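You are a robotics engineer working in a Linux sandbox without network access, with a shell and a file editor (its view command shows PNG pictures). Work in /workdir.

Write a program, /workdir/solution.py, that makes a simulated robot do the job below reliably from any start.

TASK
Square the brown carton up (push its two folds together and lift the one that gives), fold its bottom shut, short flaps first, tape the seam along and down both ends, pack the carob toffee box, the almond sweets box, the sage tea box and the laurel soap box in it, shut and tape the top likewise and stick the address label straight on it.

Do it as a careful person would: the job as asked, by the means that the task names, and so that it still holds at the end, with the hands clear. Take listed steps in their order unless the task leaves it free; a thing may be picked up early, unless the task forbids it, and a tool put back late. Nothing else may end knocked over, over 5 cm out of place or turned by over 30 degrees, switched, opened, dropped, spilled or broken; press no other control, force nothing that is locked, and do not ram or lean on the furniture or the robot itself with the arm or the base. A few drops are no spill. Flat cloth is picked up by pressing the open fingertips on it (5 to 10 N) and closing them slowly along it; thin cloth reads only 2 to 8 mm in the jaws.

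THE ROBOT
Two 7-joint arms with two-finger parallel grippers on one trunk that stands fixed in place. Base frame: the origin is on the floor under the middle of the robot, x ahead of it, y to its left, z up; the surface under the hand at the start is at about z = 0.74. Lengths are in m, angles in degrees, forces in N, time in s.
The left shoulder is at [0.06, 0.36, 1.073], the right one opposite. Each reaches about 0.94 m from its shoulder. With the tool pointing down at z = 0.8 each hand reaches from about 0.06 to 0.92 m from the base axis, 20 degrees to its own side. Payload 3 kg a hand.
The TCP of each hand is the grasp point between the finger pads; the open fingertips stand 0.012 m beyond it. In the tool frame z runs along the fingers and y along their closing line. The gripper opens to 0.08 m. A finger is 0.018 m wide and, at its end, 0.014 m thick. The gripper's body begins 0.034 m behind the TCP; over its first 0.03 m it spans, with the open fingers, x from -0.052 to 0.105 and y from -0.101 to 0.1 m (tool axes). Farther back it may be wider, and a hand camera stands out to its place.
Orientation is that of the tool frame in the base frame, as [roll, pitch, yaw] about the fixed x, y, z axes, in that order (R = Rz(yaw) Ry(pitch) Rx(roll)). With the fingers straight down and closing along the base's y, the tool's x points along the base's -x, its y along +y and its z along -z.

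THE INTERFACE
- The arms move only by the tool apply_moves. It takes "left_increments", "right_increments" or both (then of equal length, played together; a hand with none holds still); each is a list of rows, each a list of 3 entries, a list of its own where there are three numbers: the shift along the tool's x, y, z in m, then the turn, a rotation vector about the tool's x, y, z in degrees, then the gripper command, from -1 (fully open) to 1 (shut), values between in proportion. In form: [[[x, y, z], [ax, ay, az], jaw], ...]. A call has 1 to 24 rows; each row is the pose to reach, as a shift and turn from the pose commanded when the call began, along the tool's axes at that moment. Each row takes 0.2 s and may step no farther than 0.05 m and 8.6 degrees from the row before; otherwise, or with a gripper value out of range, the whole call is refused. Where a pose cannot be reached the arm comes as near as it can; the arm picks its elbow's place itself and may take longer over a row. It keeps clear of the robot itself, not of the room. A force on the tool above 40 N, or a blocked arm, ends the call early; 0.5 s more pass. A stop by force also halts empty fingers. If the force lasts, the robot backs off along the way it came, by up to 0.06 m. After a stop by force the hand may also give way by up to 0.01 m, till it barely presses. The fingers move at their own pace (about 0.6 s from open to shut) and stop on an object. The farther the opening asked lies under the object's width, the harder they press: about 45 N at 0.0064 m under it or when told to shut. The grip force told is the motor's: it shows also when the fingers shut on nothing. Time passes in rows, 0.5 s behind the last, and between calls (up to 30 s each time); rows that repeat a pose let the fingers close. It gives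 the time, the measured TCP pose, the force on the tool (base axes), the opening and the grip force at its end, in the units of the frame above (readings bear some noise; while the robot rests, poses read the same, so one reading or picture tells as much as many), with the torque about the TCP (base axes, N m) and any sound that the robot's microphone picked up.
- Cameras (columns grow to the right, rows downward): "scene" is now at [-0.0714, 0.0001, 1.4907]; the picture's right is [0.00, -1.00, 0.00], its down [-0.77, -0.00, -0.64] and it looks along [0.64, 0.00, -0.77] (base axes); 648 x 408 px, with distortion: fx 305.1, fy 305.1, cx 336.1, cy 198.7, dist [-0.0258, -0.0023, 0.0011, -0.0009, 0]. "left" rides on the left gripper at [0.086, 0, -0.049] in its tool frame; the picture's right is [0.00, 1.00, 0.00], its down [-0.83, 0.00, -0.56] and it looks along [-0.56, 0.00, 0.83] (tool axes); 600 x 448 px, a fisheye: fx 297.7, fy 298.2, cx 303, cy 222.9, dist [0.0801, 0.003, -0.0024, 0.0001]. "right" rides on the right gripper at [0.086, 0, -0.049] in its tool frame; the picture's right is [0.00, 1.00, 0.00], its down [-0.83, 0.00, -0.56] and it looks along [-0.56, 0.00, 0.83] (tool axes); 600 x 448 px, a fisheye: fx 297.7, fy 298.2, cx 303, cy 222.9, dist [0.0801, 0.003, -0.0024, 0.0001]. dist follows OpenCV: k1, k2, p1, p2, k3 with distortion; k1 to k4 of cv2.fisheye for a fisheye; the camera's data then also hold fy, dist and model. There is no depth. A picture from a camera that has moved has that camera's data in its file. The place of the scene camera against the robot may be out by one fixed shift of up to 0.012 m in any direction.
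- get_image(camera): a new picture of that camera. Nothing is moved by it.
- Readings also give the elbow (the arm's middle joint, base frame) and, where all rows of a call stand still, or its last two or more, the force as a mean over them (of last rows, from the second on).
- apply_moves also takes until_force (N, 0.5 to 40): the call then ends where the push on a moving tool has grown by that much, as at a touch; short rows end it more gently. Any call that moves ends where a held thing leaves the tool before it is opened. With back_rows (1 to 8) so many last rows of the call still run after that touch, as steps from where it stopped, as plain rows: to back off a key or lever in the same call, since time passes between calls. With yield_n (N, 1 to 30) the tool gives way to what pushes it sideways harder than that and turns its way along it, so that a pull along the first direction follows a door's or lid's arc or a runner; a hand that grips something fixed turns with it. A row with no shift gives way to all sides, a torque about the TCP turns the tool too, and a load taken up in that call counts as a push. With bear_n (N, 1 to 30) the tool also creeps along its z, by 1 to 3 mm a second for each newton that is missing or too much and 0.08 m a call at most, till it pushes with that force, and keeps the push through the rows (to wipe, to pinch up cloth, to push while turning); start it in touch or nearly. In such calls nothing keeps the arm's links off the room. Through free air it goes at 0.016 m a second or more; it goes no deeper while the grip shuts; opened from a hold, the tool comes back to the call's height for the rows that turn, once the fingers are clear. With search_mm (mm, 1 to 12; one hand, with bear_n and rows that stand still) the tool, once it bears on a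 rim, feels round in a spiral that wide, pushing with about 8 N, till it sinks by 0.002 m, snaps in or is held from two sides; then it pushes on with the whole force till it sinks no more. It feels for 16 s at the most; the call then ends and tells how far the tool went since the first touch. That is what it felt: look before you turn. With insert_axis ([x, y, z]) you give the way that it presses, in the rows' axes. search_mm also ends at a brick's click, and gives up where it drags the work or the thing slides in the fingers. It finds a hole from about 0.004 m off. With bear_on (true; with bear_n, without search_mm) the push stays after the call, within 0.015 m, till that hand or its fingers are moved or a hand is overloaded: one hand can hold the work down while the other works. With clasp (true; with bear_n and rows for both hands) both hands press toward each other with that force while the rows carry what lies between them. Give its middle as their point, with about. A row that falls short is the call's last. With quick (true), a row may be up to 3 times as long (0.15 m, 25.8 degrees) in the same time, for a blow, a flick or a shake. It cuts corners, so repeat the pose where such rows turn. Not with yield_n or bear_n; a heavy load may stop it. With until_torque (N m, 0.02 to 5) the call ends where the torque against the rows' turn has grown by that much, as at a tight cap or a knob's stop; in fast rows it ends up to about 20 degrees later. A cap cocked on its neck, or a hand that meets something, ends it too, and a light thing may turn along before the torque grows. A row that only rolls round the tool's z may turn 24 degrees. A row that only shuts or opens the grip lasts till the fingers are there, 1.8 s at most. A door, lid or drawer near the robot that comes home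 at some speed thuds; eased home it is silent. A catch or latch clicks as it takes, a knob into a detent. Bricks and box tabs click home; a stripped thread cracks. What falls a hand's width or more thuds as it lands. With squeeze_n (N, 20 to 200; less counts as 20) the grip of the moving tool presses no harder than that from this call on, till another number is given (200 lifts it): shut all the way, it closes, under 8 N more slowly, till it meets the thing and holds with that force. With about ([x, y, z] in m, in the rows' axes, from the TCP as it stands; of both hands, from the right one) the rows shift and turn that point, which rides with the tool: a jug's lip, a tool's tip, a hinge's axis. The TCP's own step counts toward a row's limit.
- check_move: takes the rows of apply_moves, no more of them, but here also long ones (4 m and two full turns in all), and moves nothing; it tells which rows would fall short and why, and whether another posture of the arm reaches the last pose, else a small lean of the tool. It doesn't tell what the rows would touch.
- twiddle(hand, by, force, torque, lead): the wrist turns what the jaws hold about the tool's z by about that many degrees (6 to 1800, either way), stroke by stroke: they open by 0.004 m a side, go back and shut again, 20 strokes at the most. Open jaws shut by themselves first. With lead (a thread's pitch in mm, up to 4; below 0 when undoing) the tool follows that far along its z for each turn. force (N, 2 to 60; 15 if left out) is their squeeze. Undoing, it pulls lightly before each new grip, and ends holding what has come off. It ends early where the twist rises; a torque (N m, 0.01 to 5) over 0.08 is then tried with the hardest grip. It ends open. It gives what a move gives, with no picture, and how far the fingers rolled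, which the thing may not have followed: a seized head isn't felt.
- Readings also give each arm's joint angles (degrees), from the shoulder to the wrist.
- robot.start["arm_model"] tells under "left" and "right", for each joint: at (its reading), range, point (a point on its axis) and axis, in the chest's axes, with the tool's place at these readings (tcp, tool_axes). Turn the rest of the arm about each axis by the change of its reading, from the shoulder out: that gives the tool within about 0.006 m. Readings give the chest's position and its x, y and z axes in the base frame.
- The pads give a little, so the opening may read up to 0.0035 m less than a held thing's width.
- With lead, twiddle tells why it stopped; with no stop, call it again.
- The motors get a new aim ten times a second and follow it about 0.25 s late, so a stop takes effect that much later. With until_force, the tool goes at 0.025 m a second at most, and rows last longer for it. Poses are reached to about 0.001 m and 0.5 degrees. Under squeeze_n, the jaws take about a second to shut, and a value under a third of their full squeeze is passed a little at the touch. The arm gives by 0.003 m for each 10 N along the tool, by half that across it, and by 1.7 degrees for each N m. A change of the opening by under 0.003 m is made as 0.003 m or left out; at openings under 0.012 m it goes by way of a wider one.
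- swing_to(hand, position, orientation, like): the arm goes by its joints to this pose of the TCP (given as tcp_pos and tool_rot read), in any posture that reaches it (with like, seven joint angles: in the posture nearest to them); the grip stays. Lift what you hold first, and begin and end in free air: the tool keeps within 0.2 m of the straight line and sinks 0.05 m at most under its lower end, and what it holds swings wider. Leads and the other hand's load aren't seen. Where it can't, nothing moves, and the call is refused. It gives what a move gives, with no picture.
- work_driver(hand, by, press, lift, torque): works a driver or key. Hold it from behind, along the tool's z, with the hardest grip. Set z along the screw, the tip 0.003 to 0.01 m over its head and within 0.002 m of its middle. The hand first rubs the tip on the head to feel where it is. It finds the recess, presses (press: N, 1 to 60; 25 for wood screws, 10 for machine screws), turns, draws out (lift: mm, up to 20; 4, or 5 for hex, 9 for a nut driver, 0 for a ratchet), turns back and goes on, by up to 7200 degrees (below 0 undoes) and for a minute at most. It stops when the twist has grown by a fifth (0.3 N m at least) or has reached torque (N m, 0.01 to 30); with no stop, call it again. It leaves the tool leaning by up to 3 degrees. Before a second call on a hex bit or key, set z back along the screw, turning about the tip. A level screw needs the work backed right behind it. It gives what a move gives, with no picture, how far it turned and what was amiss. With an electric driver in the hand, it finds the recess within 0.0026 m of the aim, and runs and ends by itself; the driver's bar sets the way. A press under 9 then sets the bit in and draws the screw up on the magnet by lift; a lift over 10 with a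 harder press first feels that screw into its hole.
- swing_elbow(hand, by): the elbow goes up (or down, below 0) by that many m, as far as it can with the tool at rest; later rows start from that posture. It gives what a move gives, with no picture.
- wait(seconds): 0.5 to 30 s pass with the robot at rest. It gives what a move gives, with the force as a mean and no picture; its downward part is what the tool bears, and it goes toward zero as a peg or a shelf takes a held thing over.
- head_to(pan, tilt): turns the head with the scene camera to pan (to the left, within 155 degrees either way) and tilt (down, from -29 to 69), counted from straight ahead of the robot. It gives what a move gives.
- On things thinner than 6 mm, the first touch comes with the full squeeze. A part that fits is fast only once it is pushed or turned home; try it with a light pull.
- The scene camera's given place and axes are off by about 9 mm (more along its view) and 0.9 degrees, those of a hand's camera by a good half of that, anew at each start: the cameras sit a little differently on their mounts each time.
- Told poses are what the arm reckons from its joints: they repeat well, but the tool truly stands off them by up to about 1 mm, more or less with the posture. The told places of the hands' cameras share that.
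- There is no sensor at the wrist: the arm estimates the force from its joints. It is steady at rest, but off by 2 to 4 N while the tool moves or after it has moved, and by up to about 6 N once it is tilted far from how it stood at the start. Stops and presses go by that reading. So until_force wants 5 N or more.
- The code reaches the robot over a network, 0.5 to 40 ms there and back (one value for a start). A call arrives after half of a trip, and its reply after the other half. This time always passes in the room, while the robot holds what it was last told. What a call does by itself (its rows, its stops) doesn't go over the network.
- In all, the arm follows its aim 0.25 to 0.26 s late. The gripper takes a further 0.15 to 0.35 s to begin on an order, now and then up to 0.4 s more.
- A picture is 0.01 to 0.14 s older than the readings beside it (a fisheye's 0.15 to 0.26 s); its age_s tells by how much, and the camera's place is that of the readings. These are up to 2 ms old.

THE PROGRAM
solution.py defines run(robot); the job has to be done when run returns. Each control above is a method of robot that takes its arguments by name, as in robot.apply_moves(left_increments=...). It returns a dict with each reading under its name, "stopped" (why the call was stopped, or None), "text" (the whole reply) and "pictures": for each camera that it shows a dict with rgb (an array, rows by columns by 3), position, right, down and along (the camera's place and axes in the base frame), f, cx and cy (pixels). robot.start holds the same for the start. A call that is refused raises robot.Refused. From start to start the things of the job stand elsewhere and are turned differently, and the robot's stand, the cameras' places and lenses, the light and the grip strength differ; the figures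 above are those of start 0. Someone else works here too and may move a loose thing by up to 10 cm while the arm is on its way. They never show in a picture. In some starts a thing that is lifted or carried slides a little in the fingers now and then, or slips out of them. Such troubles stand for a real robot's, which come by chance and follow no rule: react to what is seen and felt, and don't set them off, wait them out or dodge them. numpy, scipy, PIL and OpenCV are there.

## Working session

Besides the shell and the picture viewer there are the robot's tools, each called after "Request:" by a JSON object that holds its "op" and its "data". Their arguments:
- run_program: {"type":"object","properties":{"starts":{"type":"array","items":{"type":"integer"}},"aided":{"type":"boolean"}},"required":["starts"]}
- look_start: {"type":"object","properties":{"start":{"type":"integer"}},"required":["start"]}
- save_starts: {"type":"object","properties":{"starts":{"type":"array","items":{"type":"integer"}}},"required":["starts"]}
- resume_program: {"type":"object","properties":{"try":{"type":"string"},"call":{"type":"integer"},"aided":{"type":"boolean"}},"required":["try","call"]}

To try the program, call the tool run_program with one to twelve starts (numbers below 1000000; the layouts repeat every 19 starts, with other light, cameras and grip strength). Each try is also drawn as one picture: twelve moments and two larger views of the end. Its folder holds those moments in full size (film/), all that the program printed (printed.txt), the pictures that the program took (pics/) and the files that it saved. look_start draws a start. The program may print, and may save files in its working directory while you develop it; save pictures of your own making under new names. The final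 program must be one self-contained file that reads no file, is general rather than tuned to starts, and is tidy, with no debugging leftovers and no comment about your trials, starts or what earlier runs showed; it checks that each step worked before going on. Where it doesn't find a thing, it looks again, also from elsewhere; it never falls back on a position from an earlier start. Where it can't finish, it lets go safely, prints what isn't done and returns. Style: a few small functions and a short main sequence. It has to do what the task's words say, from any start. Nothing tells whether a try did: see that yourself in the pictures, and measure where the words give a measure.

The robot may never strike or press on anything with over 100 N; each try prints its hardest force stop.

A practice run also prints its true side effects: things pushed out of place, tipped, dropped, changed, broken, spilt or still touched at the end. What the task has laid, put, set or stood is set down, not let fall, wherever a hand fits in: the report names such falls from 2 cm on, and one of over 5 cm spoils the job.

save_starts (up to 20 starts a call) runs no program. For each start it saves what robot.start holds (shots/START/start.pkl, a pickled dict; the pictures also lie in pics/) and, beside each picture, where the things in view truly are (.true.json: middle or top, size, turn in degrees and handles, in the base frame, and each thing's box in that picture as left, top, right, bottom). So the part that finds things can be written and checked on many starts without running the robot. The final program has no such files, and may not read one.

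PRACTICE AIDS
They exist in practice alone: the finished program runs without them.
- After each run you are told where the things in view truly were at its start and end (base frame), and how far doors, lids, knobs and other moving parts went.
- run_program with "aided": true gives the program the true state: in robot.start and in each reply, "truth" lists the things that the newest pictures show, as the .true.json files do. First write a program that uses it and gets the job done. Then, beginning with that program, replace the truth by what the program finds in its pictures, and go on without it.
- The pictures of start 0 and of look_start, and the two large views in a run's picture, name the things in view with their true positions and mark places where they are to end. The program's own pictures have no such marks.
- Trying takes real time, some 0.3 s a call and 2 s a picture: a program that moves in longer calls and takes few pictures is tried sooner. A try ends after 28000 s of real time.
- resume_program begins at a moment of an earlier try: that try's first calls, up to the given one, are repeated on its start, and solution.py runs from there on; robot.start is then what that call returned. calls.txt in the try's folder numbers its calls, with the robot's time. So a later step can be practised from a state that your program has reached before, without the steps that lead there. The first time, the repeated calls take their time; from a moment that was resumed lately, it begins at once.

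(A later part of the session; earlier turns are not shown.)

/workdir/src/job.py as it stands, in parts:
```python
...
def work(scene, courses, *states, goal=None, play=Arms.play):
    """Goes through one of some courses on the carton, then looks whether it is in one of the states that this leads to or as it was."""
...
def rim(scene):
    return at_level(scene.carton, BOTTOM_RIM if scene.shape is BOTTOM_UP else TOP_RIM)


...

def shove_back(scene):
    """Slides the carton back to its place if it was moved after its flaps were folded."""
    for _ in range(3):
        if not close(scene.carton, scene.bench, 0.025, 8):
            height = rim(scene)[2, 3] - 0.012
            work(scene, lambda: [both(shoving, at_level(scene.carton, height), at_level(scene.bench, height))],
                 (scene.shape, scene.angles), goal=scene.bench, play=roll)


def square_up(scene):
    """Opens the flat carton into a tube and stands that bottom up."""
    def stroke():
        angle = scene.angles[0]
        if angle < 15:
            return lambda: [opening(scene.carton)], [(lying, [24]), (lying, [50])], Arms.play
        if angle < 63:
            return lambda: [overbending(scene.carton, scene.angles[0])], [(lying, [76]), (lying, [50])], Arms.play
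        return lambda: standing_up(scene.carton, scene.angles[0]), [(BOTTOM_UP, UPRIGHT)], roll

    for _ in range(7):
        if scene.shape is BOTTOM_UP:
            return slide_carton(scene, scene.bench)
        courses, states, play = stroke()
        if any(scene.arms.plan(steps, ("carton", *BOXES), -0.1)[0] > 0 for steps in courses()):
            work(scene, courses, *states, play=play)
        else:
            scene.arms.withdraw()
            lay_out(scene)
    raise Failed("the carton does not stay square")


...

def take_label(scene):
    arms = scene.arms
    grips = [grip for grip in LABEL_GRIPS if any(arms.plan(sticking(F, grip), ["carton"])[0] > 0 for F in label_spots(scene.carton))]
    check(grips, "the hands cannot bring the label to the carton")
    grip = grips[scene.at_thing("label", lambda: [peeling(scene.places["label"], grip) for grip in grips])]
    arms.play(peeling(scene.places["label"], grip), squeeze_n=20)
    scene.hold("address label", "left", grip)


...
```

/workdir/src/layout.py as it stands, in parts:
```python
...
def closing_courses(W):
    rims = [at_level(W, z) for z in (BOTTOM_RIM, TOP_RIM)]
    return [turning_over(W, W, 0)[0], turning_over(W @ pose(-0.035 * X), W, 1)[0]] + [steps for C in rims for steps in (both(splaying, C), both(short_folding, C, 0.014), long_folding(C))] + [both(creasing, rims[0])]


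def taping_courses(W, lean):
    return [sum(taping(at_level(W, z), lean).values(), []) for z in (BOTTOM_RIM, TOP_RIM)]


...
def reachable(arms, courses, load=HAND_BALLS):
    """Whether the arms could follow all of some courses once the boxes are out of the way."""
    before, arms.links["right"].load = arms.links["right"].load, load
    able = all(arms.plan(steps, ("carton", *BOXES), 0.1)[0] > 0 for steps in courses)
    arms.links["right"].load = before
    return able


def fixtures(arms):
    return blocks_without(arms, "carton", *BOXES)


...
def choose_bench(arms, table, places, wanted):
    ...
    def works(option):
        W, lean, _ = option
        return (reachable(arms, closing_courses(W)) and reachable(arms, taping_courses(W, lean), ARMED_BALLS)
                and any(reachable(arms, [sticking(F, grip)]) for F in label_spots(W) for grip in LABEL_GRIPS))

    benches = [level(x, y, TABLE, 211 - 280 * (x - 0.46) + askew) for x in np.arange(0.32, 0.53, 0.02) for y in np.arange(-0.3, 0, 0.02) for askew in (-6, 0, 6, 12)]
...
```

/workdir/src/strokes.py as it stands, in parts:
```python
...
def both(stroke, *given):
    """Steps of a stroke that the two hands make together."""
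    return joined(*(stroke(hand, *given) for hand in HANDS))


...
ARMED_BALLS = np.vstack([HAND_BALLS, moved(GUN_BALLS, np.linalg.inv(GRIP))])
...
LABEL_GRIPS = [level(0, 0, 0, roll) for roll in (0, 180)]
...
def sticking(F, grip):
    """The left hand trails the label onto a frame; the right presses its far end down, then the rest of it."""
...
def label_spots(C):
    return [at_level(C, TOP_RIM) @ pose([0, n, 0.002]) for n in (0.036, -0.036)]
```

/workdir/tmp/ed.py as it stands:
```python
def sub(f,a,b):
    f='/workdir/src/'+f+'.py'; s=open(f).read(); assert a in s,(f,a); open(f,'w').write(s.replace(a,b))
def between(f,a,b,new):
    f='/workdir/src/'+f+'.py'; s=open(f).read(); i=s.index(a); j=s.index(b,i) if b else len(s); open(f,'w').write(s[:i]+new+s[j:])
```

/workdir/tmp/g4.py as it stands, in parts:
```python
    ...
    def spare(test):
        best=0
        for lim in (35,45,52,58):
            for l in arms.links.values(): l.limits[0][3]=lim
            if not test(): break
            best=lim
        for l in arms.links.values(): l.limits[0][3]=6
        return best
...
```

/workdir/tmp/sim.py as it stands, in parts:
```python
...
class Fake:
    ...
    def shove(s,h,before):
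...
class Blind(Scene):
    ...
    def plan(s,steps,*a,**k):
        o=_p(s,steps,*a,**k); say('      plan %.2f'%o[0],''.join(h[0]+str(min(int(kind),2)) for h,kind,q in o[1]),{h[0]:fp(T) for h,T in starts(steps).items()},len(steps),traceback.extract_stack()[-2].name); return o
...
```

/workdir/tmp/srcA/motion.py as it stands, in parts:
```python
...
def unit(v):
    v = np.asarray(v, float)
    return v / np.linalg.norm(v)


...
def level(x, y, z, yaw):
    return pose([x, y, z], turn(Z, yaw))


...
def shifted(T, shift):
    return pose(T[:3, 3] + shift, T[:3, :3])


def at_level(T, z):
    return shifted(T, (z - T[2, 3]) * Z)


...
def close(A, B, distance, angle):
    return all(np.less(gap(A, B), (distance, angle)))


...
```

```bash
cd /workdir && cat tmp/sim.py; cat mkfinal.sh mk.sh tmp/ed.py
```

```text
# kinematic test bench: python3 tmp/sim.py mode first last [verbose]   mode: b = boxes only, f = full job; seeds <19 are the real layouts
import sys,pickle,builtins,traceback,os
SRC=os.environ.get('SRC','/workdir/src')
for _p in 'motion reach arms strokes camera sight layout scene job'.split(): exec(compile(open(f'{SRC}/{_p}.py').read(),_p+'.py','exec'))
np.set_printoptions(precision=3,suppress=True,linewidth=180)
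LAY=pickle.load(open('/workdir/tmp/lay19.pkl','rb')); VERB=len(sys.argv)>4
def fp(T): return '(%.3f,%.3f,%.0f)'%(*T[:2,3],bearing(T[:,0]))
def say(*a):
    if VERB: builtins.print(*a,flush=True)
def rect_gap(A,B):
    """gap between the lowest blocks of two things"""
    pts=np.array([[x,y,0,0] for x in np.linspace(-1,1,7) for y in np.linspace(-1,1,7)])
    def one(a,b): return min(float(clearance(np.column_stack([placed(at_level(p,0),pts[:,:3]*h),pts[:,3]]),[(at_level(q,0),g) for q,g in b])) for p,h in a)
    return min(one(A,B),one(B,A))
def corner(table):
    t=table[:,0]; return np.array([t[:,0].max()-.76,t[:,1].max(),0])
def flat_block(F): return [block_around(F,lying(*F[:2,3],bearing(F[:,0]),2))]
def make(seed):
    rng=np.random.default_rng(seed); s=LAY[seed%19]; W=dict(places={k:v.copy() for k,v in s['places'].items()},table=s['table'].copy(),carton=s['carton'].copy(),first=s['first'])
    if seed<38: return W,rng
    sh=np.array([rng.uniform(.2,.35),rng.uniform(.35,.55),0])-corner(s['table']); sh=np.clip(sh,-.05,.05)
    W['table']=(W['table']+sh[:2]).astype(np.float32)
    while True:
        j=lambda T,d,a: shifted(T,sh+np.r_[rng.uniform(-d,d,2),0])@level(0,0,0,rng.uniform(-a,a))
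        P={k:j(v,.025,10) for k,v in s['places'].items() if k not in BOXES}
        mid=s['carton']@pose(.075*X); C=j(mid,.03,25 if rng.random()<.7 else 180)@pose(-.075*X)
        bl={k:blocks_of(k,v) for k,v in P.items()}; bl['carton']=flat_block(C); ks=list(bl)
        if all(rect_gap(bl[a],bl[b])>.012 for i,a in enumerate(ks) for b in ks[:i]) and inside(W['table'],placed(C,.075*X))>.13: break
    c=corner(W['table'])
    for name in BOXES:
        for _ in range(2000):
            B=level(c[0]+rng.uniform(.08,.36),c[1]-rng.uniform(.17,.48),TABLE+BOXES[name][2],rng.uniform(-180,180)); b=blocks_of(name,B)
            if all(rect_gap(b,o)>(.025 if k in BOXES else .015) for k,o in bl.items()) and all(gap(B,P[k])[0]>.095 for k in BOXES if k in P): break
        P[name]=B; bl[name]=b
    W['places']=P; W['carton']=C
    return W,rng
class Fake:
    class Refused(Exception): pass
    def __init__(s,W,rng,slip,moves):
        s.W,s.rng,s.start=W,rng,W['first']; s.L={h:Linkage(s.start,h) for h in HANDS}; s.q={h:s.L[h].zero.copy() for h in HANDS}
        s.cmd={h:s.tcp(h) for h in HANDS}; s.w={h:.08 for h in HANDS}; s.held={}; s.t=0; s.n=0; s.notes=[]; s.slip=slip; s.moves=moves; s.packed=set(); s.scene=None; s.doom=None; s.grip=rng.uniform(15,30)
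    def note(s,x):
        say('   !',x)
        if x not in s.notes: s.notes.append(x)
    def tcp(s,h): p,R=s.L[h].forward(s.q[h][None])[:2]; return pose(p[0],R[0])
    def reading(s,stopped=None):
        s.n+=1; o=dict(stopped=stopped,t=s.t,heard='rip')
        for h in HANDS:
            T=s.tcp(h); o.update({h+'_tcp_pos':T[:3,3].tolist(),h+'_tool_rot':Rotation.from_matrix(T[:3,:3]).as_euler('xyz',degrees=True).tolist(),h+'_force':[0,0,0],h+'_torque':[0,0,0],h+'_gripper_width':s.w[h],h+'_gripper_force':s.grip,h+'_joint angles':s.q[h].tolist()})
        return o
    def wait(s,seconds): s.t+=seconds+.5; return s.reading()
    def obstacles(s,name): 
        bl=[b for k,v in s.W['places'].items() if k!=name and k not in s.packed and k not in [x[0] for x in s.held.values()] for b in blocks_of(k,v)[:(1 if k=='label' else 9)]]
        C=s.W['carton']; return bl+([] if s.scene.shape is lying and False else [(hovering(C,.04),np.array([LONG,WIDE,.04]))] if s.scene.shape is not lying else flat_block(C))
    def land(s,name,B,fall):
        P=s.W['places']; C=s.W['carton']
        if name=='tape gun': P[name]=at_level(level(*B[:3,3],bearing(B[:,0])),GUN_HEIGHT); return
        if s.scene.shape is TOP_UP and (np.abs(placed(np.linalg.inv(C),B[:3,3])[:2])<[LONG,WIDE]).all(): s.packed.add(name); P[name]=level(*B[:3,3],bearing(B[:,0])); return
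        if inside(s.W['table'],B[:3,3])<.005: s.note('FLOOR'); raise SystemError('floor')
        B=level(*B[:2,3],TABLE+BOXES[name][2],bearing(B[:,0]))
        if fall:
            for k in range(400):
                N=shifted(B,np.r_[s.rng.normal(0,.003+.0004*k,2),0])@level(0,0,0,s.rng.normal(0,5+k/4))
                if rect_gap(blocks_of(name,N),s.obstacles(name))>.001 and inside(s.W['table'],N[:3,3])>.03: B=N; break
        P[name]=B
    def meddle(s,name):
        P=s.W['places']
        for k in range(200):
            a=s.rng.uniform(0,360); N=shifted(P[name],s.rng.uniform(.04,.1)*turn(Z,a)[:,0])@level(0,0,0,s.rng.uniform(-20,20))
            if rect_gap(blocks_of(name,N),s.obstacles(name))>.008 and inside(s.W['table'],N[:3,3])>.05: say('   someone moves',name,fp(P[name]),fp(N)); P[name]=N; return
    def sense(s,h):
        L=s.L[h]; b=L.balls(s.q[h]); P=s.W['places']
        for k in ('label','leaflet','tape gun'):
            if k in P and not (k=='tape gun' and s.scene.step in ('tape','return_gun','stow_gun') and h=='right') and not (k=='label' and s.scene.step=='stick_label'):
                c=float(clearance(b,blocks_of(k,P[k])))
                if c<-.004: s.note('HIT %s %s in %s'%(h,k,s.scene.step))
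        for k in BOXES:
            if k not in s.packed and k not in [x[0] for x in s.held.values()] and clearance(b[:-2],blocks_of(k,P[k]))<-.004: s.note('HIT %s %s in %s'%(h,k[:5],s.scene.step))
        if apart(b,s.L[other_hand(h)].balls(s.q[other_hand(h)]))<-.025: s.note('HIT arms in '+s.scene.step)
        T=s.tcp(h); wr=np.hypot(*(T[:3,3]-.2*T[:3,2]-L.points[1])[:2])
        if wr<.33 and T[2,3]<.93 and T[2,2]<-.7 and s.scene.busy: s.note('near %s %.2f'%(h,wr) if not any(x.startswith('near') for x in s.notes) else s.notes[0])
        if h in s.held and s.held[h][0] in BOXES and inside(s.W['table'],T[:3,3])<.02: s.note('over edge')
    def jaws(s,h,want):
        T=s.tcp(h); P=s.W['places']
        if h in s.held:
            name,G=s.held[h]
            if want>s.w[h]: del s.held[h]; s.land(name,T@G,(T@G)[2,3]>.84); s.w[h]=want
            return
        if want<s.w[h]:
            for name in (*BOXES,'tape gun'):
                if name in s.packed: continue
                wd=BOXES[name][1] if name in BOXES else .022; c=P[name] if name in BOXES else P[name]@GRIP
                if want<wd<s.w[h] and np.linalg.norm((c[:3,3]-T[:3,3])*[1,1,2])<.02:
                    s.held[h]=(name,np.linalg.inv(T)@P[name]); s.w[h]=wd; s.doom=s.t+s.rng.uniform(1,9) if name in BOXES and s.rng.random()<s.slip else None; return
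        s.w[h]=want
    def shove(s,h,before):
        T=s.tcp(h); tip=placed(T,TIP*Z); P=s.W['places']
        if h in s.held or s.w[h]>.025: return
        for name in BOXES:
            if name in s.packed or tip[2]>P[name][2,3]: continue
            u=placed(np.linalg.inv(P[name]),tip)[:2]; pen=np.array(BOXES[name][:2])/2+.011-np.abs(u)
            if (pen>0).all():
                if placed(before,TIP*Z)[2]>P[name][2,3]: s.note('LAND on '+name[:5])
                k=pen.argmin(); P[name]=P[name]@pose(-np.sign(u[k])*pen[k]*np.eye(3)[k])@level(0,0,0,s.rng.normal(0,1.5))
                if rect_gap(blocks_of(name,P[name]),blocks_of('label',P['label'])[:1])<-.004: s.note('box pushed into feeder')
    def apply_moves(s,left_increments=None,right_increments=None,**k):
        rows={h:r for h,r in zip(HANDS,(left_increments,right_increments)) if r}; base=dict(s.cmd); s.t+=.5
        for i in range(len(next(iter(rows.values())))):
            s.t+=.2
            for h,r in rows.items():
                T=base[h]@pose(r[i][0],Rotation.from_rotvec(r[i][1],degrees=True).as_matrix()); before=s.tcp(h); s.cmd[h]=T
                s.q[h]=s.L[h].toward(s.q[h][None],T,5)[0][0]; s.jaws(h,(1-r[i][2])*.04); s.shove(h,before); s.sense(h)
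                if h in s.held and s.doom and s.t>s.doom and T[2,3]>.8:
                    name,G=s.held.pop(h); s.land(name,s.tcp(h)@G,True); s.doom=None; s.w[h]=0; say('   slip',name,fp(s.W['places'][name])); s.cmd={h:s.tcp(h) for h in HANDS}; return s.reading('slip')
        if any(not close(s.tcp(h),s.cmd[h],.018,6) for h in rows): s.cmd={h:s.tcp(h) for h in HANDS}
        return s.reading()
    def swing_to(s,hand,position,orientation,like):
        T=pose(position,Rotation.from_euler('xyz',orientation,degrees=True).as_matrix()); q,miss=s.L[hand].toward(np.array(like,float)[None],T,30)
        if miss[0]>.003: raise s.Refused()
        q0=s.q[hand]
        for f in np.linspace(0,1,9)[1:]:
            s.q[hand]=q0+f*(q[0]-q0)
            if hand in s.held and s.held[hand][0] in BOXES and inside(s.W['table'],s.tcp(hand)[:3,3])<.02: s.note('swing over edge')
        s.t+=3; s.cmd[hand]=T; return s.reading()
class Blind(Scene):
    step=''; busy=False
    def view(s,camera,gaze=None): return None
    def seek(s,name,finder,*v): return s.carton
    def find(s,name,*views):
        R=s.arms.robot
        if views and name in BOXES and R.moves and name not in R.packed and R.rng.random()<.4: R.moves-=1; R.meddle(name)
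        s.note(name,shifted(R.W['places'][name],np.r_[R.rng.normal(0,.001,2),0]))
    def survey(s):
        W=s.arms.robot.W; s.arms.ready(HOME); s.table=W['table']
        for n in W['places']: s.find(n)
        s.expect(W['carton'],(lying,[2]))
    def calibrate(s): pass
    def look(s):
        R=s.arms.robot; s.expect(s.carton,s.states[0]); R.W['carton']=s.carton
        for n in set(BOXES)&set(s.arms.blocks):
            if not close(R.W['places'][n],s.places[n],.025,360): s.note(n,R.W['places'][n])
    def look_at_grip(s): pass
handle_distances=lambda v:np.zeros(2)
def _lay(s): s.play(*taping(s.C,s.lean,s.grip))
Strip.lay=_lay
def _wrap(name,show):
    old=globals()[name]
    def new(*a,**k):
        sc=a[0]; was=getattr(sc,'busy',None)
        if isinstance(sc,Scene): sc.busy=True; say('  >',name,*show(*a)); COUNT[name]=COUNT.get(name,0)+1
        try: return old(*a,**k)
        finally:
            if isinstance(sc,Scene): sc.busy=was
    globals()[name]=new
COUNT={}
for _n in ('nudge_box','take_box'): _wrap(_n,lambda sc,name,*a:(name,fp(sc.places[name]),*[x if isinstance(x,tuple) else fp(x) for x in a[:1]]))
def print(*a):
    say('  TROUBLE',*a,*['%s:%d'%(f.name,f.lineno) for f in traceback.extract_tb(sys.exc_info()[2])][-4:]); TR.append(str(a[0])[:44].replace('a move was stopped ',''))
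if os.environ.get('DEEP'):
    _p,_w,_e=Arms.plan,Arms.withdraw,Arms.enter
    def plan(s,steps,*a,**k):
        o=_p(s,steps,*a,**k); say('      plan %.2f'%o[0],''.join(h[0]+str(min(int(kind),2)) for h,kind,q in o[1]),{h[0]:fp(T) for h,T in starts(steps).items()},len(steps),traceback.extract_stack()[-2].name); return o
    def wd(s,*a): _w(s,*a); say('      withdraw',*[fp(s.aimed[h])+str(s.joints(h).round().astype(int)) for h in HANDS])
    def en(s,h,T,kind,q):
        o=_e(s,h,T,kind,q); say('      enter',h,kind,o,q.round().astype(int),s.joints(h).round().astype(int)); return o
    Arms.plan,Arms.withdraw,Arms.enter=plan,wd,en
def jump(scene):
    scene.arms.withdraw(); scene.expect(scene.bench,(TOP_UP,SPLAYED)); scene.arms.robot.W['carton']=scene.carton
def trial(seed,mode):
    global TR,LAST_SCENE
    TR=[]; COUNT.clear(); W,rng=make(seed); R=Fake(W,rng,0 if seed<19 else rng.choice([0,.2,.4]),0 if seed<19 else rng.choice([0,1,2])); R.scene=type('S',(),dict(step='',shape=lying,busy=False))
    arms=Arms(R); arms.keep_in_touch=lambda:None; LAST_SCENE=scene=R.scene=Blind(arms); t0=time.process_time(); res='ok'
    steps=[look_around,choose_places,lay_out,ready_boxes]+([jump,pack,recentre] if mode=='b' else [square_up,splay,fold_short_flaps,fold_long_flaps,tape,return_gun,turn_over,splay,pack,recentre,fold_short_flaps,fold_long_flaps,tape,stow_gun,stick_label])
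    say({k:fp(v) for k,v in W['places'].items()},fp(W['carton']),corner(W['table']))
    try:
        for st in steps:
            scene.step=st.__name__; say('STEP',scene.step,'' if scene.bench is None else fp(scene.bench)); insist(st,scene)
        if len(R.packed)<4: res='NOT PACKED'
    except (GivenUp,SystemError) as e: res='FAIL '+scene.step
    except Exception as e: res='CRASH '+traceback.format_exc()[-400:]
    tr={x:TR.count(x) for x in TR}
    builtins.print(seed,res,'t%.0f cpu%.0f'%(R.t,time.process_time()-t0),'n%d'%COUNT.get('nudge_box',0),'k%d'%COUNT.get('take_box',0),tr or '',R.notes or '',flush=True)
if __name__=='__main__':
    for seed in (range(int(sys.argv[2]),int(sys.argv[3])+1) if ',' not in sys.argv[2] else [int(x) for x in sys.argv[2].split(',') if x]): trial(seed,sys.argv[1])
#!/bin/bash
cd /workdir; cat src/{motion,reach,arms,strokes,camera,sight,layout,scene,job,main}.py > solution.py
python3 -m py_compile solution.py && python3 -m pyflakes solution.py | head; wc solution.py
#!/bin/bash
# mk.sh [stop step] [state.pkl] -> dev solution.py
cd /workdir; cat src/{motion,reach,arms,strokes,camera,sight,layout,scene,job,dev,devrun}.py > solution.py
python3 - "$@" >> solution.py <<'PY'
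import sys,base64,pickle
a=sys.argv[1:]; print('STOP =',(int(a[0]) or None) if a else None)
R=[]
for f in a[1:]:
    st=pickle.load(open(f,'rb')); log=pickle.load(open(f.rsplit('/',1)[0]+'/log.pkl','rb')); t=[l[2]['t'] for l in log if l[0]<=st['call'] and 't' in l[2]][-1]
    R.append((t,base64.b64encode(open(f,'rb').read()).decode())); print(f,'call',st['call'],'t',t,file=sys.stderr)
print('RESUME =',repr(R))
PY
[ -n "$EXTRA" ] && cat $EXTRA >> solution.py
python3 -m py_compile solution.py && python3 -m pyflakes solution.py 2>/dev/null | head
def sub(f,a,b):
    f='/workdir/src/'+f+'.py'; s=open(f).read(); assert a in s,(f,a); open(f,'w').write(s.replace(a,b))
def between(f,a,b,new):
    f='/workdir/src/'+f+'.py'; s=open(f).read(); i=s.index(a); j=s.index(b,i) if b else len(s); open(f,'w').write(s[:i]+new+s[j:])
```

```bash
cd /workdir && ls runs/097_start82 | head -20; sed -n 595,690p runs/097_start82/calls.txt | cut -c1-150; cat src/motion.py | sed -n 1,105p
```

```text
calls.txt
film
film.png
pics
printed.txt
solution.py
595 944.4 s apply_moves
596 945.2 s apply_moves
597 945.9 s apply_moves
598 946.7 s apply_moves
599 949.0 s apply_moves
600 952.5 s apply_moves
601 956.0 s apply_moves
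602 958.4 s apply_moves
603 959.4 s wait
604 959.4 s get_image
605 959.5 s get_image
606 960.0 s get_image
607 965.5 s apply_moves
608 967.2 s apply_moves
609 968.2 s wait
610 971.1 s apply_moves
611 973.9 s apply_moves
612 976.0 s apply_moves
613 977.6 s apply_moves
614 978.9 s apply_moves
615 980.0 s wait
616 980.0 s get_image
617 985.6 s apply_moves
618 986.6 s wait
619 986.7 s get_image
620 987.5 s apply_moves
621 989.2 s apply_moves
622 991.0 s apply_moves
623 996.5 s apply_moves
624 999.5 s apply_moves
625 1001.6 s apply_moves
626 1004.5 s swing_to
627 1007.2 s swing_to
628 1008.8 s apply_moves
629 1011.7 s apply_moves
630 1012.8 s wait
631 1012.8 s get_image
632 1013.1 s get_image
633 1013.2 s get_image
634 1013.3 s get_image
635 1019.9 s apply_moves
636 1023.6 s apply_moves
637 1026.2 s apply_moves
638 1028.3 s apply_moves
639 1030.2 s apply_moves
640 1031.5 s apply_moves
641 1033.5 s apply_moves
642 1034.8 s apply_moves
643 1036.8 s apply_moves
644 1037.9 s apply_moves
645 1038.9 s wait
646 1041.3 s apply_moves
647 1044.4 s apply_moves
648 1045.8 s apply_moves
649 1047.5 s apply_moves
650 1049.3 s apply_moves
651 1050.7 s apply_moves
652 1052.5 s apply_moves
653 1053.9 s apply_moves
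654 1055.5 s apply_moves
655 1056.8 s apply_moves
656 1058.0 s apply_moves
657 1059.1 s apply_moves
658 1060.2 s wait
659 1062.5 s apply_moves
660 1064.8 s apply_moves
661 1066.2 s apply_moves
662 1067.2 s apply_moves
663 1069.6 s apply_moves
664 1070.9 s apply_moves
665 1072.2 s apply_moves
666 1073.5 s apply_moves
667 1075.5 s apply_moves
668 1076.2 s apply_moves
669 1077.4 s apply_moves
670 1078.5 s apply_moves
671 1079.5 s wait
672 1082.0 s apply_moves
673 1082.8 s apply_moves
674 1084.0 s apply_moves
675 1085.0 s apply_moves
676 1086.2 s apply_moves
677 1087.5 s apply_moves
678 1088.8 s apply_moves
679 1089.5 s apply_moves
680 1090.8 s apply_moves
681 1091.5 s apply_moves
682 1092.7 s apply_moves
683 1093.8 s apply_moves
684 1094.9 s wait
685 1095.7 s apply_moves
686 1097.3 s apply_moves
687 1098.5 s apply_moves
688 1099.5 s apply_moves
689 1100.7 s apply_moves
690 1101.6 s apply_moves
import time
from functools import cache, partial, reduce
from itertools import chain, groupby, product

import cv2
import numpy as np
from scipy.spatial.transform import Rotation

HANDS = ("left", "right")
SIDE = {"left": -1, "right": 1}
X, Y, Z = np.eye(3)
TABLE = 0.74
TIP, FINGER = 0.012, 0.009
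LONG, WIDE, HIGH, FLAP, CARD = 0.102, 0.077, 0.091, 0.075, 0.004


class Failed(Exception):
    """A step of the job did not work."""


class GivenUp(Exception):
    """A step of the job did not work however often it was tried."""


def check(worked, trouble):
    if not worked:
        raise Failed(trouble)


def other_hand(hand):
    return HANDS[hand == "left"]


def unit(v):
    v = np.asarray(v, float)
    return v / np.linalg.norm(v)


def turn(axis, degrees):
    return Rotation.from_rotvec(unit(axis) * np.radians(degrees)).as_matrix()


def pose(position, rotation=None):
    T = np.eye(4)
    T[:3, 3] = position
    if rotation is not None:
        T[:3, :3] = rotation
    return T


def level(x, y, z, yaw):
    return pose([x, y, z], turn(Z, yaw))


def bearing(v):
    return np.degrees(np.arctan2(v[1], v[0]))


def aim(fingers, camera):
    """Tool rotation with the fingers along one direction and the camera toward another."""
    z = unit(fingers)
    x = unit(np.asarray(camera, float) - z * np.dot(camera, z))
    return np.column_stack([x, np.cross(z, x), z])


def shifted(T, shift):
    return pose(T[:3, 3] + shift, T[:3, :3])


def at_level(T, z):
    return shifted(T, (z - T[2, 3]) * Z)


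def turned(T, point, axis, degrees):
    R = turn(axis, degrees)
    return pose(point + R @ (T[:3, 3] - point), R @ T[:3, :3])


def tool_at(point, R, offset=(0, 0, TIP)):
    """Pose that brings a point of the tool (the fingertips, if not given) to a place."""
    return pose(np.asarray(point, float) - R @ np.asarray(offset, float), R)


def gap(A, B):
    """Distance in m and angle in degrees between two poses."""
    angle = Rotation.from_matrix(A[:3, :3].T @ B[:3, :3]).magnitude()
    return np.linalg.norm(A[:3, 3] - B[:3, 3]), np.degrees(angle)


def close(A, B, distance, angle):
    return all(np.less(gap(A, B), (distance, angle)))


def blend(A, B, share):
    spin = Rotation.from_matrix(A[:3, :3].T @ B[:3, :3]).as_rotvec()
    return pose(A[:3, 3] + share * (B[:3, 3] - A[:3, 3]),
                A[:3, :3] @ Rotation.from_rotvec(spin * share).as_matrix())


def leg(A, B, count):
    return [blend(A, B, (k + 1) / count) for k in range(count)]


def placed(T, points):
    return np.asarray(points, float) @ T[:3, :3].T + T[:3, 3]
```

```bash
cd /workdir && cat src/dev.py src/devrun.py src/main.py; ls tmp/x*.py; grep -n "def shoving" -A14 src/strokes.py
```

```text
# ---------------- dev helpers ----------------
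import pickle, time
np.set_printoptions(precision=4, suppress=True, linewidth=200)
import builtins
LOG = open('log.txt', 'w')
def print(*a, **k):
    builtins.print(*a, **k, file=LOG); LOG.flush()
class Spy:
    def __init__(s, robot):
        s.r = robot; s.start = robot.start; s.Refused = robot.Refused; s.n = 0; s.truth = {}; s.log = []; s.verbose = True
        s.take(robot.start)
        s.first = robot.start if 'arm_model' in robot.start else MODEL
    def take(s, o):
        s.fresh = {t['name'].replace('brown carton ', ''): t for t in o.get('truth', [])}
        s.truth.update(s.fresh)
    def __getattr__(s, name):
        def call(**k):
            try: o = getattr(s.r, name)(**k)
            except s.Refused as e: print('  REFUSED', str(e)[:330]); raise
            s.n += 1; s.take(o)
            s.log.append((s.n, name, {a: b for a, b in o.items() if a not in ('pictures', 'text')}))
            if s.verbose and 't' in o:
                hs = [h for h in HANDS if h + '_increments' in k or k.get('hand') == h] or HANDS
                f = lambda v, d=3: '[' + ' '.join(f'{x:.{d}f}' for x in v) + ']'
                extra = [l for l in o['text'].split('\n') if not l.startswith(('t:', 'left_', 'right_', 'chest', 'head', 'left joints', 'right joints', 'stops so far'))]
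                extra = [l[:130] for l in extra]
                print(f"#{s.n} {o['t']:.0f}s {name[:5]}", *[f"{h[0].upper()}{f(o[h+'_tcp_pos'])} F{f(o[h+'_force'],1)} w{o[h+'_gripper_width']*1000:.0f}" + (f" q{f(o[h+'_joint angles'],0)}" if s.verbose > 1 else '') for h in hs], s.angles(), *extra)
            elif s.verbose and name == 'get_image':
                print(f"#{s.n} pic {k['camera']}", s.angles())
            return o
        return call
    def angles(s):
        return ' '.join(''.join(w[0] for w in n.split()[:2]) + f"{t['now']:.1f}" for n, t in sorted(s.fresh.items()) if 'now' in t)
    def show(s, *names):
        for n, t in s.fresh.items():
            if any(m in n for m in names): print('   ', {a: b for a, b in t.items() if a != 'box'})
    def save(s):
        pickle.dump(s.log, open('log.pkl', 'wb'))

def run(robot):
    spy = Spy(robot)
    try:
        main(spy)
    except Exception:
        import traceback; print(traceback.format_exc()); builtins.print(traceback.format_exc()[-600:])
    spy.save()
    print('END', spy.n)

CAM = np.array([[0, 1, 0], [-.8266, 0, -.5628], [-.5628, 0, .8266]]).T
def eye_pose(cam, target, right):
    cam = np.array(cam, float); al = unit(np.array(target) - cam)
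    r = unit(np.array(right, float) - al * np.dot(right, al)); R = np.array([r, np.cross(al, r), al]).T @ CAM.T
    u, _, vt = np.linalg.svd(R); R = u @ vt
    return pose(cam - R @ np.array([.086, 0, -.049]), R)

MODEL={'arm_model': {'left': {'at': [6.88, 0.76, 2.13, 116.18, -0.03, 63.05, 9.04], 'range': [[-164.0, 164.0], [-99.0, 99.0], [-164.0, 164.0], [6.0, 174.0], [-164.0, 164.0], [-33.0, 179.0], [-209.0, 119.0]], 'point': [[0.06, 0.36, 0.0], [0.06, 0.36, 0.0], [0.0642, 0.3595, 0.316], [0.1456, 0.3466, 0.3149], [0.5207, 0.287, 0.2144], [0.5207, 0.287, 0.2144], [0.6076, 0.2732, 0.1075]], 'axis': [[0.0, 0.0, -1.0], [0.1198, 0.9928, 0.0], [-0.0132, 0.0016, -0.9999], [0.1567, 0.9876, -0.0005], [-0.8804, 0.1399, 0.4531], [0.157, 0.9876, 0.0], [-0.0002, 0.0001, 1.0]], 'slides': [False, False, False, False, False, False, False], 'tcp': [0.6076, 0.2732, 0.0075], 'tool_axes': [[-1.0, -0.0002, -0.0002], [-0.0002, 1.0, -0.0001], [0.0002, -0.0001, -1.0]]}, 'right': {'at': [10.23, -3.97, 4.94, 135.65, 0.46, 48.3, 14.88], 'range': [[-164.0, 164.0], [-99.0, 99.0], [-164.0, 164.0], [6.0, 174.0], [-164.0, 164.0], [-33.0, 179.0], [-209.0, 119.0]], 'point': [[0.06, -0.36, 0.0], [0.06, -0.36, 0.0], [0.0385, -0.3639, 0.3152], [0.1179, -0.3423, 0.3209], [0.4479, -0.2542, 0.1271], [0.4479, -0.2542, 0.1271], [0.533, -0.2316, 0.0201]], 'axis': [[0.0, 0.0, 1.0], [-0.1775, 0.9841, 0.0], [-0.0682, -0.0123, 0.9976], [-0.2614, 0.9652, -0.006], [0.7218, 0.1913, -0.6652], [-0.2563, 0.9666, 0.0], [0.0001, 0.0, -1.0]], 'slides': [False, False, False, False, False, False, False], 'tcp': [0.533, -0.2316, -0.0799], 'tool_axes': [[-1.0, 0.0005, -0.0001], [0.0005, 1.0, 0.0], [0.0001, 0.0, -1.0]]}}, 'chest position': [-0.0001, 0.0001, 1.073], 'chest axes': [[1.0, 0.0004, 0.0], [-0.0004, 1.0, 0.0], [0.0, 0.0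, 1.0]]}

# ---------------- dev run ----------------
import base64, traceback
def _mm(v): return '[' + ' '.join('%.0f' % (1000 * x) for x in v) + ']'
def _f(T): return '(%.3f,%.3f,%.0f)' % (*T[:2, 3], bearing(T[:, 0]))
def _wrap(cls, name, after):
    old = getattr(cls, name) if isinstance(cls, type) else cls[name]
    def new(*a, **k):
        t0 = time.process_time(); out = old(*a, **k); after(out, time.process_time() - t0, *a, **k); return out
    setattr(cls, name, new) if isinstance(cls, type) else cls.__setitem__(name, new)
SPY = None; LAST = {}
def _note(out, dt, s, name, T):
    t = SPY.fresh.get({'label': 'address label', 'tape gun': 'red tape gun'}.get(name, name)); e = ''
    if t and name != 'leaflet': e = 'err%s %.1f' % (_mm(T[:2, 3] - t['centre'][:2]), (bearing(T[:, 0]) - t['yaw'] - 90 * (name == 'label') + 90) % 180 - 90)
    print('  note', name[:6], _f(T), e)
def _true_carton(s):
    t = SPY.truth.get('brown carton')
    if not t: return ''
    c = np.array(t['centre']); loc = (c - s.carton[:3, 3]) @ s.carton[:3, :3]
    if s.shape is not lying: loc[1] -= np.sign(loc[1]) * .077
    return 'err%s yaw%.1f tilt%s' % (_mm(loc[:2]), (t['yaw'] - bearing(s.carton[:, 0]) + 90) % 180 - 90, t['tilt']) + ' ' + ' '.join(''.join(w[0] for w in n.split()[:2]) + '%.0f' % v['now'] for n, v in sorted(SPY.truth.items()) if 'now' in v and (abs(v['now']) > 2.5) and n not in ('back wall', 'right wall'))
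def _look(out, dt, s, *o): print('  look', [n for n, v in SHAPES.items() if v is s.shape][0], _f(s.carton), np.round(s.angles).astype(int), 'sh%.2f' % LAST['share'], _true_carton(s), '%.0fs' % dt)
def _fit(out, dt, *a): LAST['share'] = out[1]; LAST.setdefault('all', []).append(round(float(out[1]), 2))
def _ready(out, dt, s, *c, **k): print('  ready', out, '/', len(c), LAST.get('plans', [])[-len(c):][out], '%.0fs' % dt); LAST['plans'] = []
def _plan(out, dt, s, *a, **k): LAST.setdefault('plans', []).append('%.2f %s' % (out[0], ''.join(h[0] + str(min(int(kind), 2)) for h, kind, q in out[1])))
def _enter(out, dt, s, hand, T, kind, q):
    if kind > 1 or not out:
        last = [o for n, name, o in SPY.log if name == 'swing_to']
        print('  enter', hand, out, 'dq', (last[-1][hand + '_joint angles'] - q).round().astype(int) if out else '', q.round().astype(int))
_wrap(Arms, 'poised', lambda out, *a: out or print('  NOT POISED', LAST.get('plans', [])[-1:]))
_wrap(Scene, 'note', _note); _wrap(Scene, 'look', _look); _wrap(globals(), 'fit_carton', _fit); _wrap(Arms, 'ready', _ready); _wrap(Arms, 'plan', _plan); _wrap(Arms, 'enter', _enter)
_wrap(Arms, 'withdraw', lambda *a: print('  WITHDRAW', LAST.get('plans', [])[-8:], LAST.get('all', [])[-3:]))
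_wrap(globals(), 'choose_bench', lambda out, dt, *a: print('  bench', _f(out[0]), 'lean %.0f of %.0f' % (out[1], a[-1]), '%.0fs' % dt))
for _n in ('choose_opening',): _wrap(globals(), _n, lambda out, dt, *a, n=_n: print(' ', n, _f(out), '%.0fs' % dt))
_wrap(globals(), 'choose_route', lambda out, dt, *a: print('  route', *map(_f, out), '%.0fs' % dt))
_wrap(globals(), 'camera_mounts', lambda out, dt, *a: print('  mounts', *[_mm(T[:3, 3]) + str(Rotation.from_matrix(T[:3, :3]).as_rotvec(degrees=True).round(1)) for T in out.values()]))
def _grip(out, dt, view):
    T = ARMS.at('right'); t = SPY.fresh.get('red tape gun'); f = lambda c, h: '%s ry%.0f' % (_mm(c), np.degrees(np.arctan2((c - h)[2], (h - c)[0])))
    print('  grip', _mm(out), 'true', t and f(*placed(np.linalg.inv(T), [t['centre'], t['handles'][0]])))
_wrap(globals(), 'handle_distances', _grip)
_wrap(Strip, 'push', lambda out, dt, s, n: print('  push %.1f' % out, _mm(placed(np.linalg.inv(s.C), s.roller())), 'C', _mm(s.C[:3, 3])))
_wrap(globals(), 'let_go', lambda *a: print('  LET GO done'))
_init = Failed.__init__
def _failed(s, *a):
    _init(s, *a); print('  FAILED', str(a[0])[:150], *['%s:%d' % (f.name, f.lineno) for f in traceback.extract_stack()[:-1] if f.name not in ('new', 'check') and f.filename.endswith('solution.py')][-5:], LAST.get('plans', [])[-4:], LAST.get('all', [])[-4:]); TROUBLES.append(str(a[0])[:60])
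Failed.__init__ = _failed; TROUBLES = []
SHAPES = {'lying': lying, 'bottom': BOTTOM_UP, 'top': TOP_UP, 'end': on_end}
def _state(scene, k):
    a = scene.arms
    d = {n: v for n, v in scene.__dict__.items() if n not in ('arms', 'shape', 'states')}
    return dict(k=k, scene=d, shape=[n for n, v in SHAPES.items() if v is scene.shape], blocks=a.blocks, opening=a.opening, aimed=a.aimed, first={n: SPY.first[n] for n in ('arm_model', 'chest position', 'chest axes')})
def run(robot):
    global SPY, ARMS
    SPY = spy = Spy(robot); first = 0; now = robot.wait(seconds=0.5)['t'] if RESUME else 0; state = pickle.loads(base64.b64decode(min(RESUME, key=lambda r: abs(r[0] + 0.6 - now))[1])) if RESUME else None; spy.n += bool(RESUME)
    if state: spy.first = state['first']
    spy.start = spy.first; ARMS = arms = Arms(spy); scene = Scene(arms); result = 'DONE'
    if state:
        scene.__dict__.update(state['scene']); scene.shape = SHAPES[state['shape'][0]]; arms.blocks, arms.opening, first = state['blocks'], state['opening'], state['k']; scene.states = [(scene.shape, scene.angles)]; scene.hold(scene.held, scene.holder, scene.grip)
    try:
        for k, step in list(enumerate(STEPS))[first:STOP]:
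            print('STEP', k, step.__name__, 'call', spy.n, 't', arms.reading['t']); pickle.dump(dict(_state(scene, k), call=spy.n), open('state%02d.pkl' % k, 'wb'))
            result = 'in ' + step.__name__; insist(step, scene); result = 'DONE'
        if STOP: pickle.dump(dict(_state(scene, STOP), call=spy.n), open('state%02d.pkl' % STOP, 'wb'))
        finish(scene)
    except Exception as e:
        print(*['%s:%d' % (f.name, f.lineno) for f in traceback.extract_tb(e.__traceback__) if f.name != 'new']); print(LAST.get('plans', [])[-8:], LAST.get('all', [])[-5:]); result += ' ' + repr(e)
        for c in CAMERAS: spy.get_image(camera=c)
    spy.save(); print('END', spy.n, result); builtins.print(result[:100], TROUBLES)


def run(robot):
    scene = Scene(Arms(robot))
    to_do = list(STEPS)
    try:
        while to_do:
            insist(to_do[0], scene)
            to_do.pop(0)
    except GivenUp:
        print("Not done:", ", ".join(step.__name__.replace("_", " ") for step in to_do))
    finish(scene)
tmp/x.py
tmp/x1.py
tmp/x2.py
tmp/x3.py
tmp/x4.py
tmp/x5.py
149:def shoving(hand, A, B):
150-    """The hands clasp the long walls and slide the carton from one pose to another."""
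151-    return clasping(hand, A, 0) + way(hand, SLOW, *(knob_at(hand, F) for F in leg(A, B, 4))) + unclasping(hand, B, 0)
152-
153-
154-def on_long_flap(hand, C, angle, inside, radius=0.056):
155-    """Fingertips on the inner or outer face of the hand's long flap, which stands at an angle from upright."""
156-    g, a, face = SIDE[hand], np.radians(angle), -0.002 if inside else 0.002
157-    point = [0, g * (WIDE - radius * np.sin(a) + face * np.cos(a)), radius * np.cos(a) + face * np.sin(a)]
158-    tilt = np.interp(angle, [-40, 40, 70], [10, 25, 40]) if hand == "right" else 10
159-    return leaning(C, point, g * Y, tilt, FINGER if inside or angle > 90 - tilt else -FINGER)
160-
161-
162-def splaying(hand, C):
163-    """Bends the long flaps outward, out of the way."""
```

```bash
cd /workdir && export OMP_NUM_THREADS=1 && cat > tmp/e.py <<'E'
exec(open('tmp/ed.py').read())
sub('layout','''def fixtures(arms):''','''def label_grips(arms, C, spare):
    """The grips with which the left hand can bring the label to the carton and still have some reach to spare."""
    farther = spare * unit((C[:3, 3] - arms.links["left"].points[1]) * (X + Y))
    return [grip for grip in LABEL_GRIPS if any(reachable(arms, [sticking(shifted(F, farther), grip), sticking(F, grip)]) for F in label_spots(C))]


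def fixtures(arms):''')
sub('layout','''        return (reachable(arms, closing_courses(W)) and reachable(arms, taping_courses(W, lean), ARMED_BALLS)
                and any(reachable(arms, [sticking(F, grip)]) for F in label_spots(W) for grip in LABEL_GRIPS))
''','''        return reachable(arms, closing_courses(W)) and reachable(arms, taping_courses(W, lean), ARMED_BALLS) and label_grips(arms, W, 0.02)
''')
between('job','def shove_back(scene):','def square_up','''def shove(scene, goal):
    """Slides the carton to a place once its flaps are folded."""
    height = rim(scene)[2, 3] - 0.012
    work(scene, lambda: [both(shoving, at_level(scene.carton, height), at_level(goal, height))], (scene.shape, scene.angles), goal=goal, play=roll)


def shove_back(scene):
    for _ in range(3):
        if not close(scene.carton, scene.bench, 0.025, 8):
            shove(scene, scene.bench)


''')
sub('job','''    grips = [grip for grip in LABEL_GRIPS if any(arms.plan(sticking(F, grip), ["carton"])[0] > 0 for F in label_spots(scene.carton))]
''','''    grips = label_grips(arms, scene.carton, 0.02)
    if not grips:
        shove(scene, scene.bench @ level(0, 0, 0, 6))
        grips = label_grips(arms, scene.carton, 0.005)
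''')
sub('job','''        shove_back(scene)
        take_label(scene)''','''        take_label(scene)''')
E
python3 tmp/e.py; cat tmp/x.py; (python3 tmp/sim.py f 56, x v > tmp/s56.txt 2>&1 & python3 tmp/sim.py f 57, x v > tmp/s57.txt 2>&1; wait); cut -c1-260 tmp/s56.txt | head -20; cut -c1-260 tmp/s57.txt | tail -40
```

```text
def run(robot):
    global SPY, ARMS
    SPY = spy = Spy(robot); spy.start = spy.first; ARMS = arms = Arms(spy); scene = Scene(arms)
    view = scene.view("scene"); scene.table = find_table(view); L = find_leaflet(view, scene.table)
    scene.note("leaflet", level(.742, -.103, TABLE, -1)); scene.find("label", view)
    scene.expect(level(.448, -.168, TABLE, -137), (BOTTOM_UP, FOLDED)); scene.homes["tape gun"] = level(.545, -.537, GUN_HEIGHT, -4)
    old = Arms.move
    def move(s, paths, **k):
        n = len(paths["right"]) if list(paths) == ["right"] else 0
        if n > 8 and s.opening["right"] == 0:
            for i in range(0, n, 8):
                o = move(s, {"right": paths["right"][i:i + 8]}, **k)
                if o: return o
            return
        o = old(s, paths, **k)
        if s.opening["right"] == 0:
            scene.view("scene", (-35, 40)); t = spy.fresh.get("red tape gun")
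            if t: print("   gun", _mm(placed(np.linalg.inv(s.at("right")), t["centre"])), _mm(placed(np.linalg.inv(s.at("right")), t["handles"][0])), _mm(t["centre"]), t["yaw"], t["tilt"], s.reading["right_torque"])
        return o
    Arms.move = move
    try:
        scene.find("tape gun"); right_gun(scene); Arms.move = old
        insist(take_gun, scene); put_on_table(scene)
    except Exception: print(traceback.format_exc())
    spy.save()
{'leaflet': '(0.823,-0.369,-0)', 'label': '(0.659,0.022,-28)', 'tape gun': '(0.529,-0.633,-3)', 'carob toffee box': '(0.469,0.013,-62)', 'almond sweets box': '(0.544,0.110,-99)', 'sage tea box': '(0.661,0.206,27)', 'laurel soap box': '(0.489,0.234,151)'} (0.51
STEP look_around 
STEP choose_places 
STEP lay_out (0.460,-0.180,-143)
  TROUBLE there is no room to drag the carton lay_out:189 choose_route:195 first_workable:110 check:27
  TROUBLE there is no room to drag the carton lay_out:189 choose_route:195 first_workable:110 check:27
  TROUBLE there is no room to drag the carton lay_out:189 choose_route:195 first_workable:110 check:27
  TROUBLE there is no room to drag the carton lay_out:189 choose_route:195 first_workable:110 check:27
  TROUBLE there is no room to drag the carton lay_out:189 choose_route:195 first_workable:110 check:27
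  TROUBLE there is no room to drag the carton lay_out:189 choose_route:195 first_workable:110 check:27
  TROUBLE there is no room to drag the carton lay_out:189 choose_route:195 first_workable:110 check:27
56 FAIL lay_out t41 cpu309 n0 k0 {'there is no room to drag the carton': 7} 
  > take_box laurel soap box (0.463,0.096,-155) (0.680,0.240,180)
   slip laurel soap box (0.462,0.092,-160)
  TROUBLE a move was stopped (slip) park_box:131 new:151 take_box:121 play:71
  > take_box laurel soap box (0.463,0.092,-160) (0.680,0.240,180)
STEP square_up (0.460,-0.180,-143)
STEP splay (0.460,-0.180,-143)
STEP fold_short_flaps (0.460,-0.180,-143)
STEP fold_long_flaps (0.460,-0.180,-143)
STEP tape (0.460,-0.180,-143)
STEP return_gun (0.460,-0.180,-143)
STEP turn_over (0.460,-0.180,-143)
STEP splay (0.460,-0.180,-143)
STEP pack (0.460,-0.180,-143)
  > take_box carob toffee box (0.564,0.251,-90) (0.426,-0.206,37)
  > take_box almond sweets box (0.514,0.343,9) (0.426,-0.206,37)
  > take_box sage tea box (0.456,0.213,67) (0.494,-0.154,-143)
  > take_box laurel soap box (0.682,0.239,-0) (0.494,-0.154,-143)
   slip laurel soap box (0.660,0.205,-174)
  TROUBLE a move was stopped (slip) ready:122 <genexpr>:122 enter:147 play:71
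  > take_box laurel soap box (0.661,0.205,6) (0.494,-0.154,-143)
   slip laurel soap box (0.546,-0.049,-153)
  TROUBLE a move was stopped (slip) ready:122 <genexpr>:122 enter:147 play:71
  > take_box laurel soap box (0.545,-0.049,27) (0.465,-0.322,-143)
   slip laurel soap box (0.542,-0.047,-147)
  TROUBLE the laurel soap box has slipped out of the hand insist:45 pack_box:430 set_down:11 check:27
  > nudge_box laurel soap box (0.542,-0.046,33) (3, 0.08, 120, 30)
  > take_box laurel soap box (0.583,-0.116,25) (0.465,-0.322,-143)
   slip laurel soap box (0.584,-0.116,-157)
  TROUBLE a move was stopped (slip) pack_box:429 new:151 take_box:121 play:71
  > take_box laurel soap box (0.584,-0.116,23) (0.465,-0.322,-143)
   slip laurel soap box (0.585,-0.111,-163)
  TROUBLE a move was stopped (slip) pack_box:429 new:151 take_box:121 play:71
  > take_box laurel soap box (0.586,-0.112,17) (0.465,-0.322,-143)
STEP recentre (0.460,-0.180,-143)
STEP fold_short_flaps (0.460,-0.180,-143)
STEP fold_long_flaps (0.460,-0.180,-143)
STEP tape (0.460,-0.180,-143)
STEP stow_gun (0.460,-0.180,-143)
STEP stick_label (0.460,-0.180,-143)
57 ok t1021 cpu70 n2 k12 {'(slip)': 5, 'the laurel soap box has slipped out of the h': 1} 
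```

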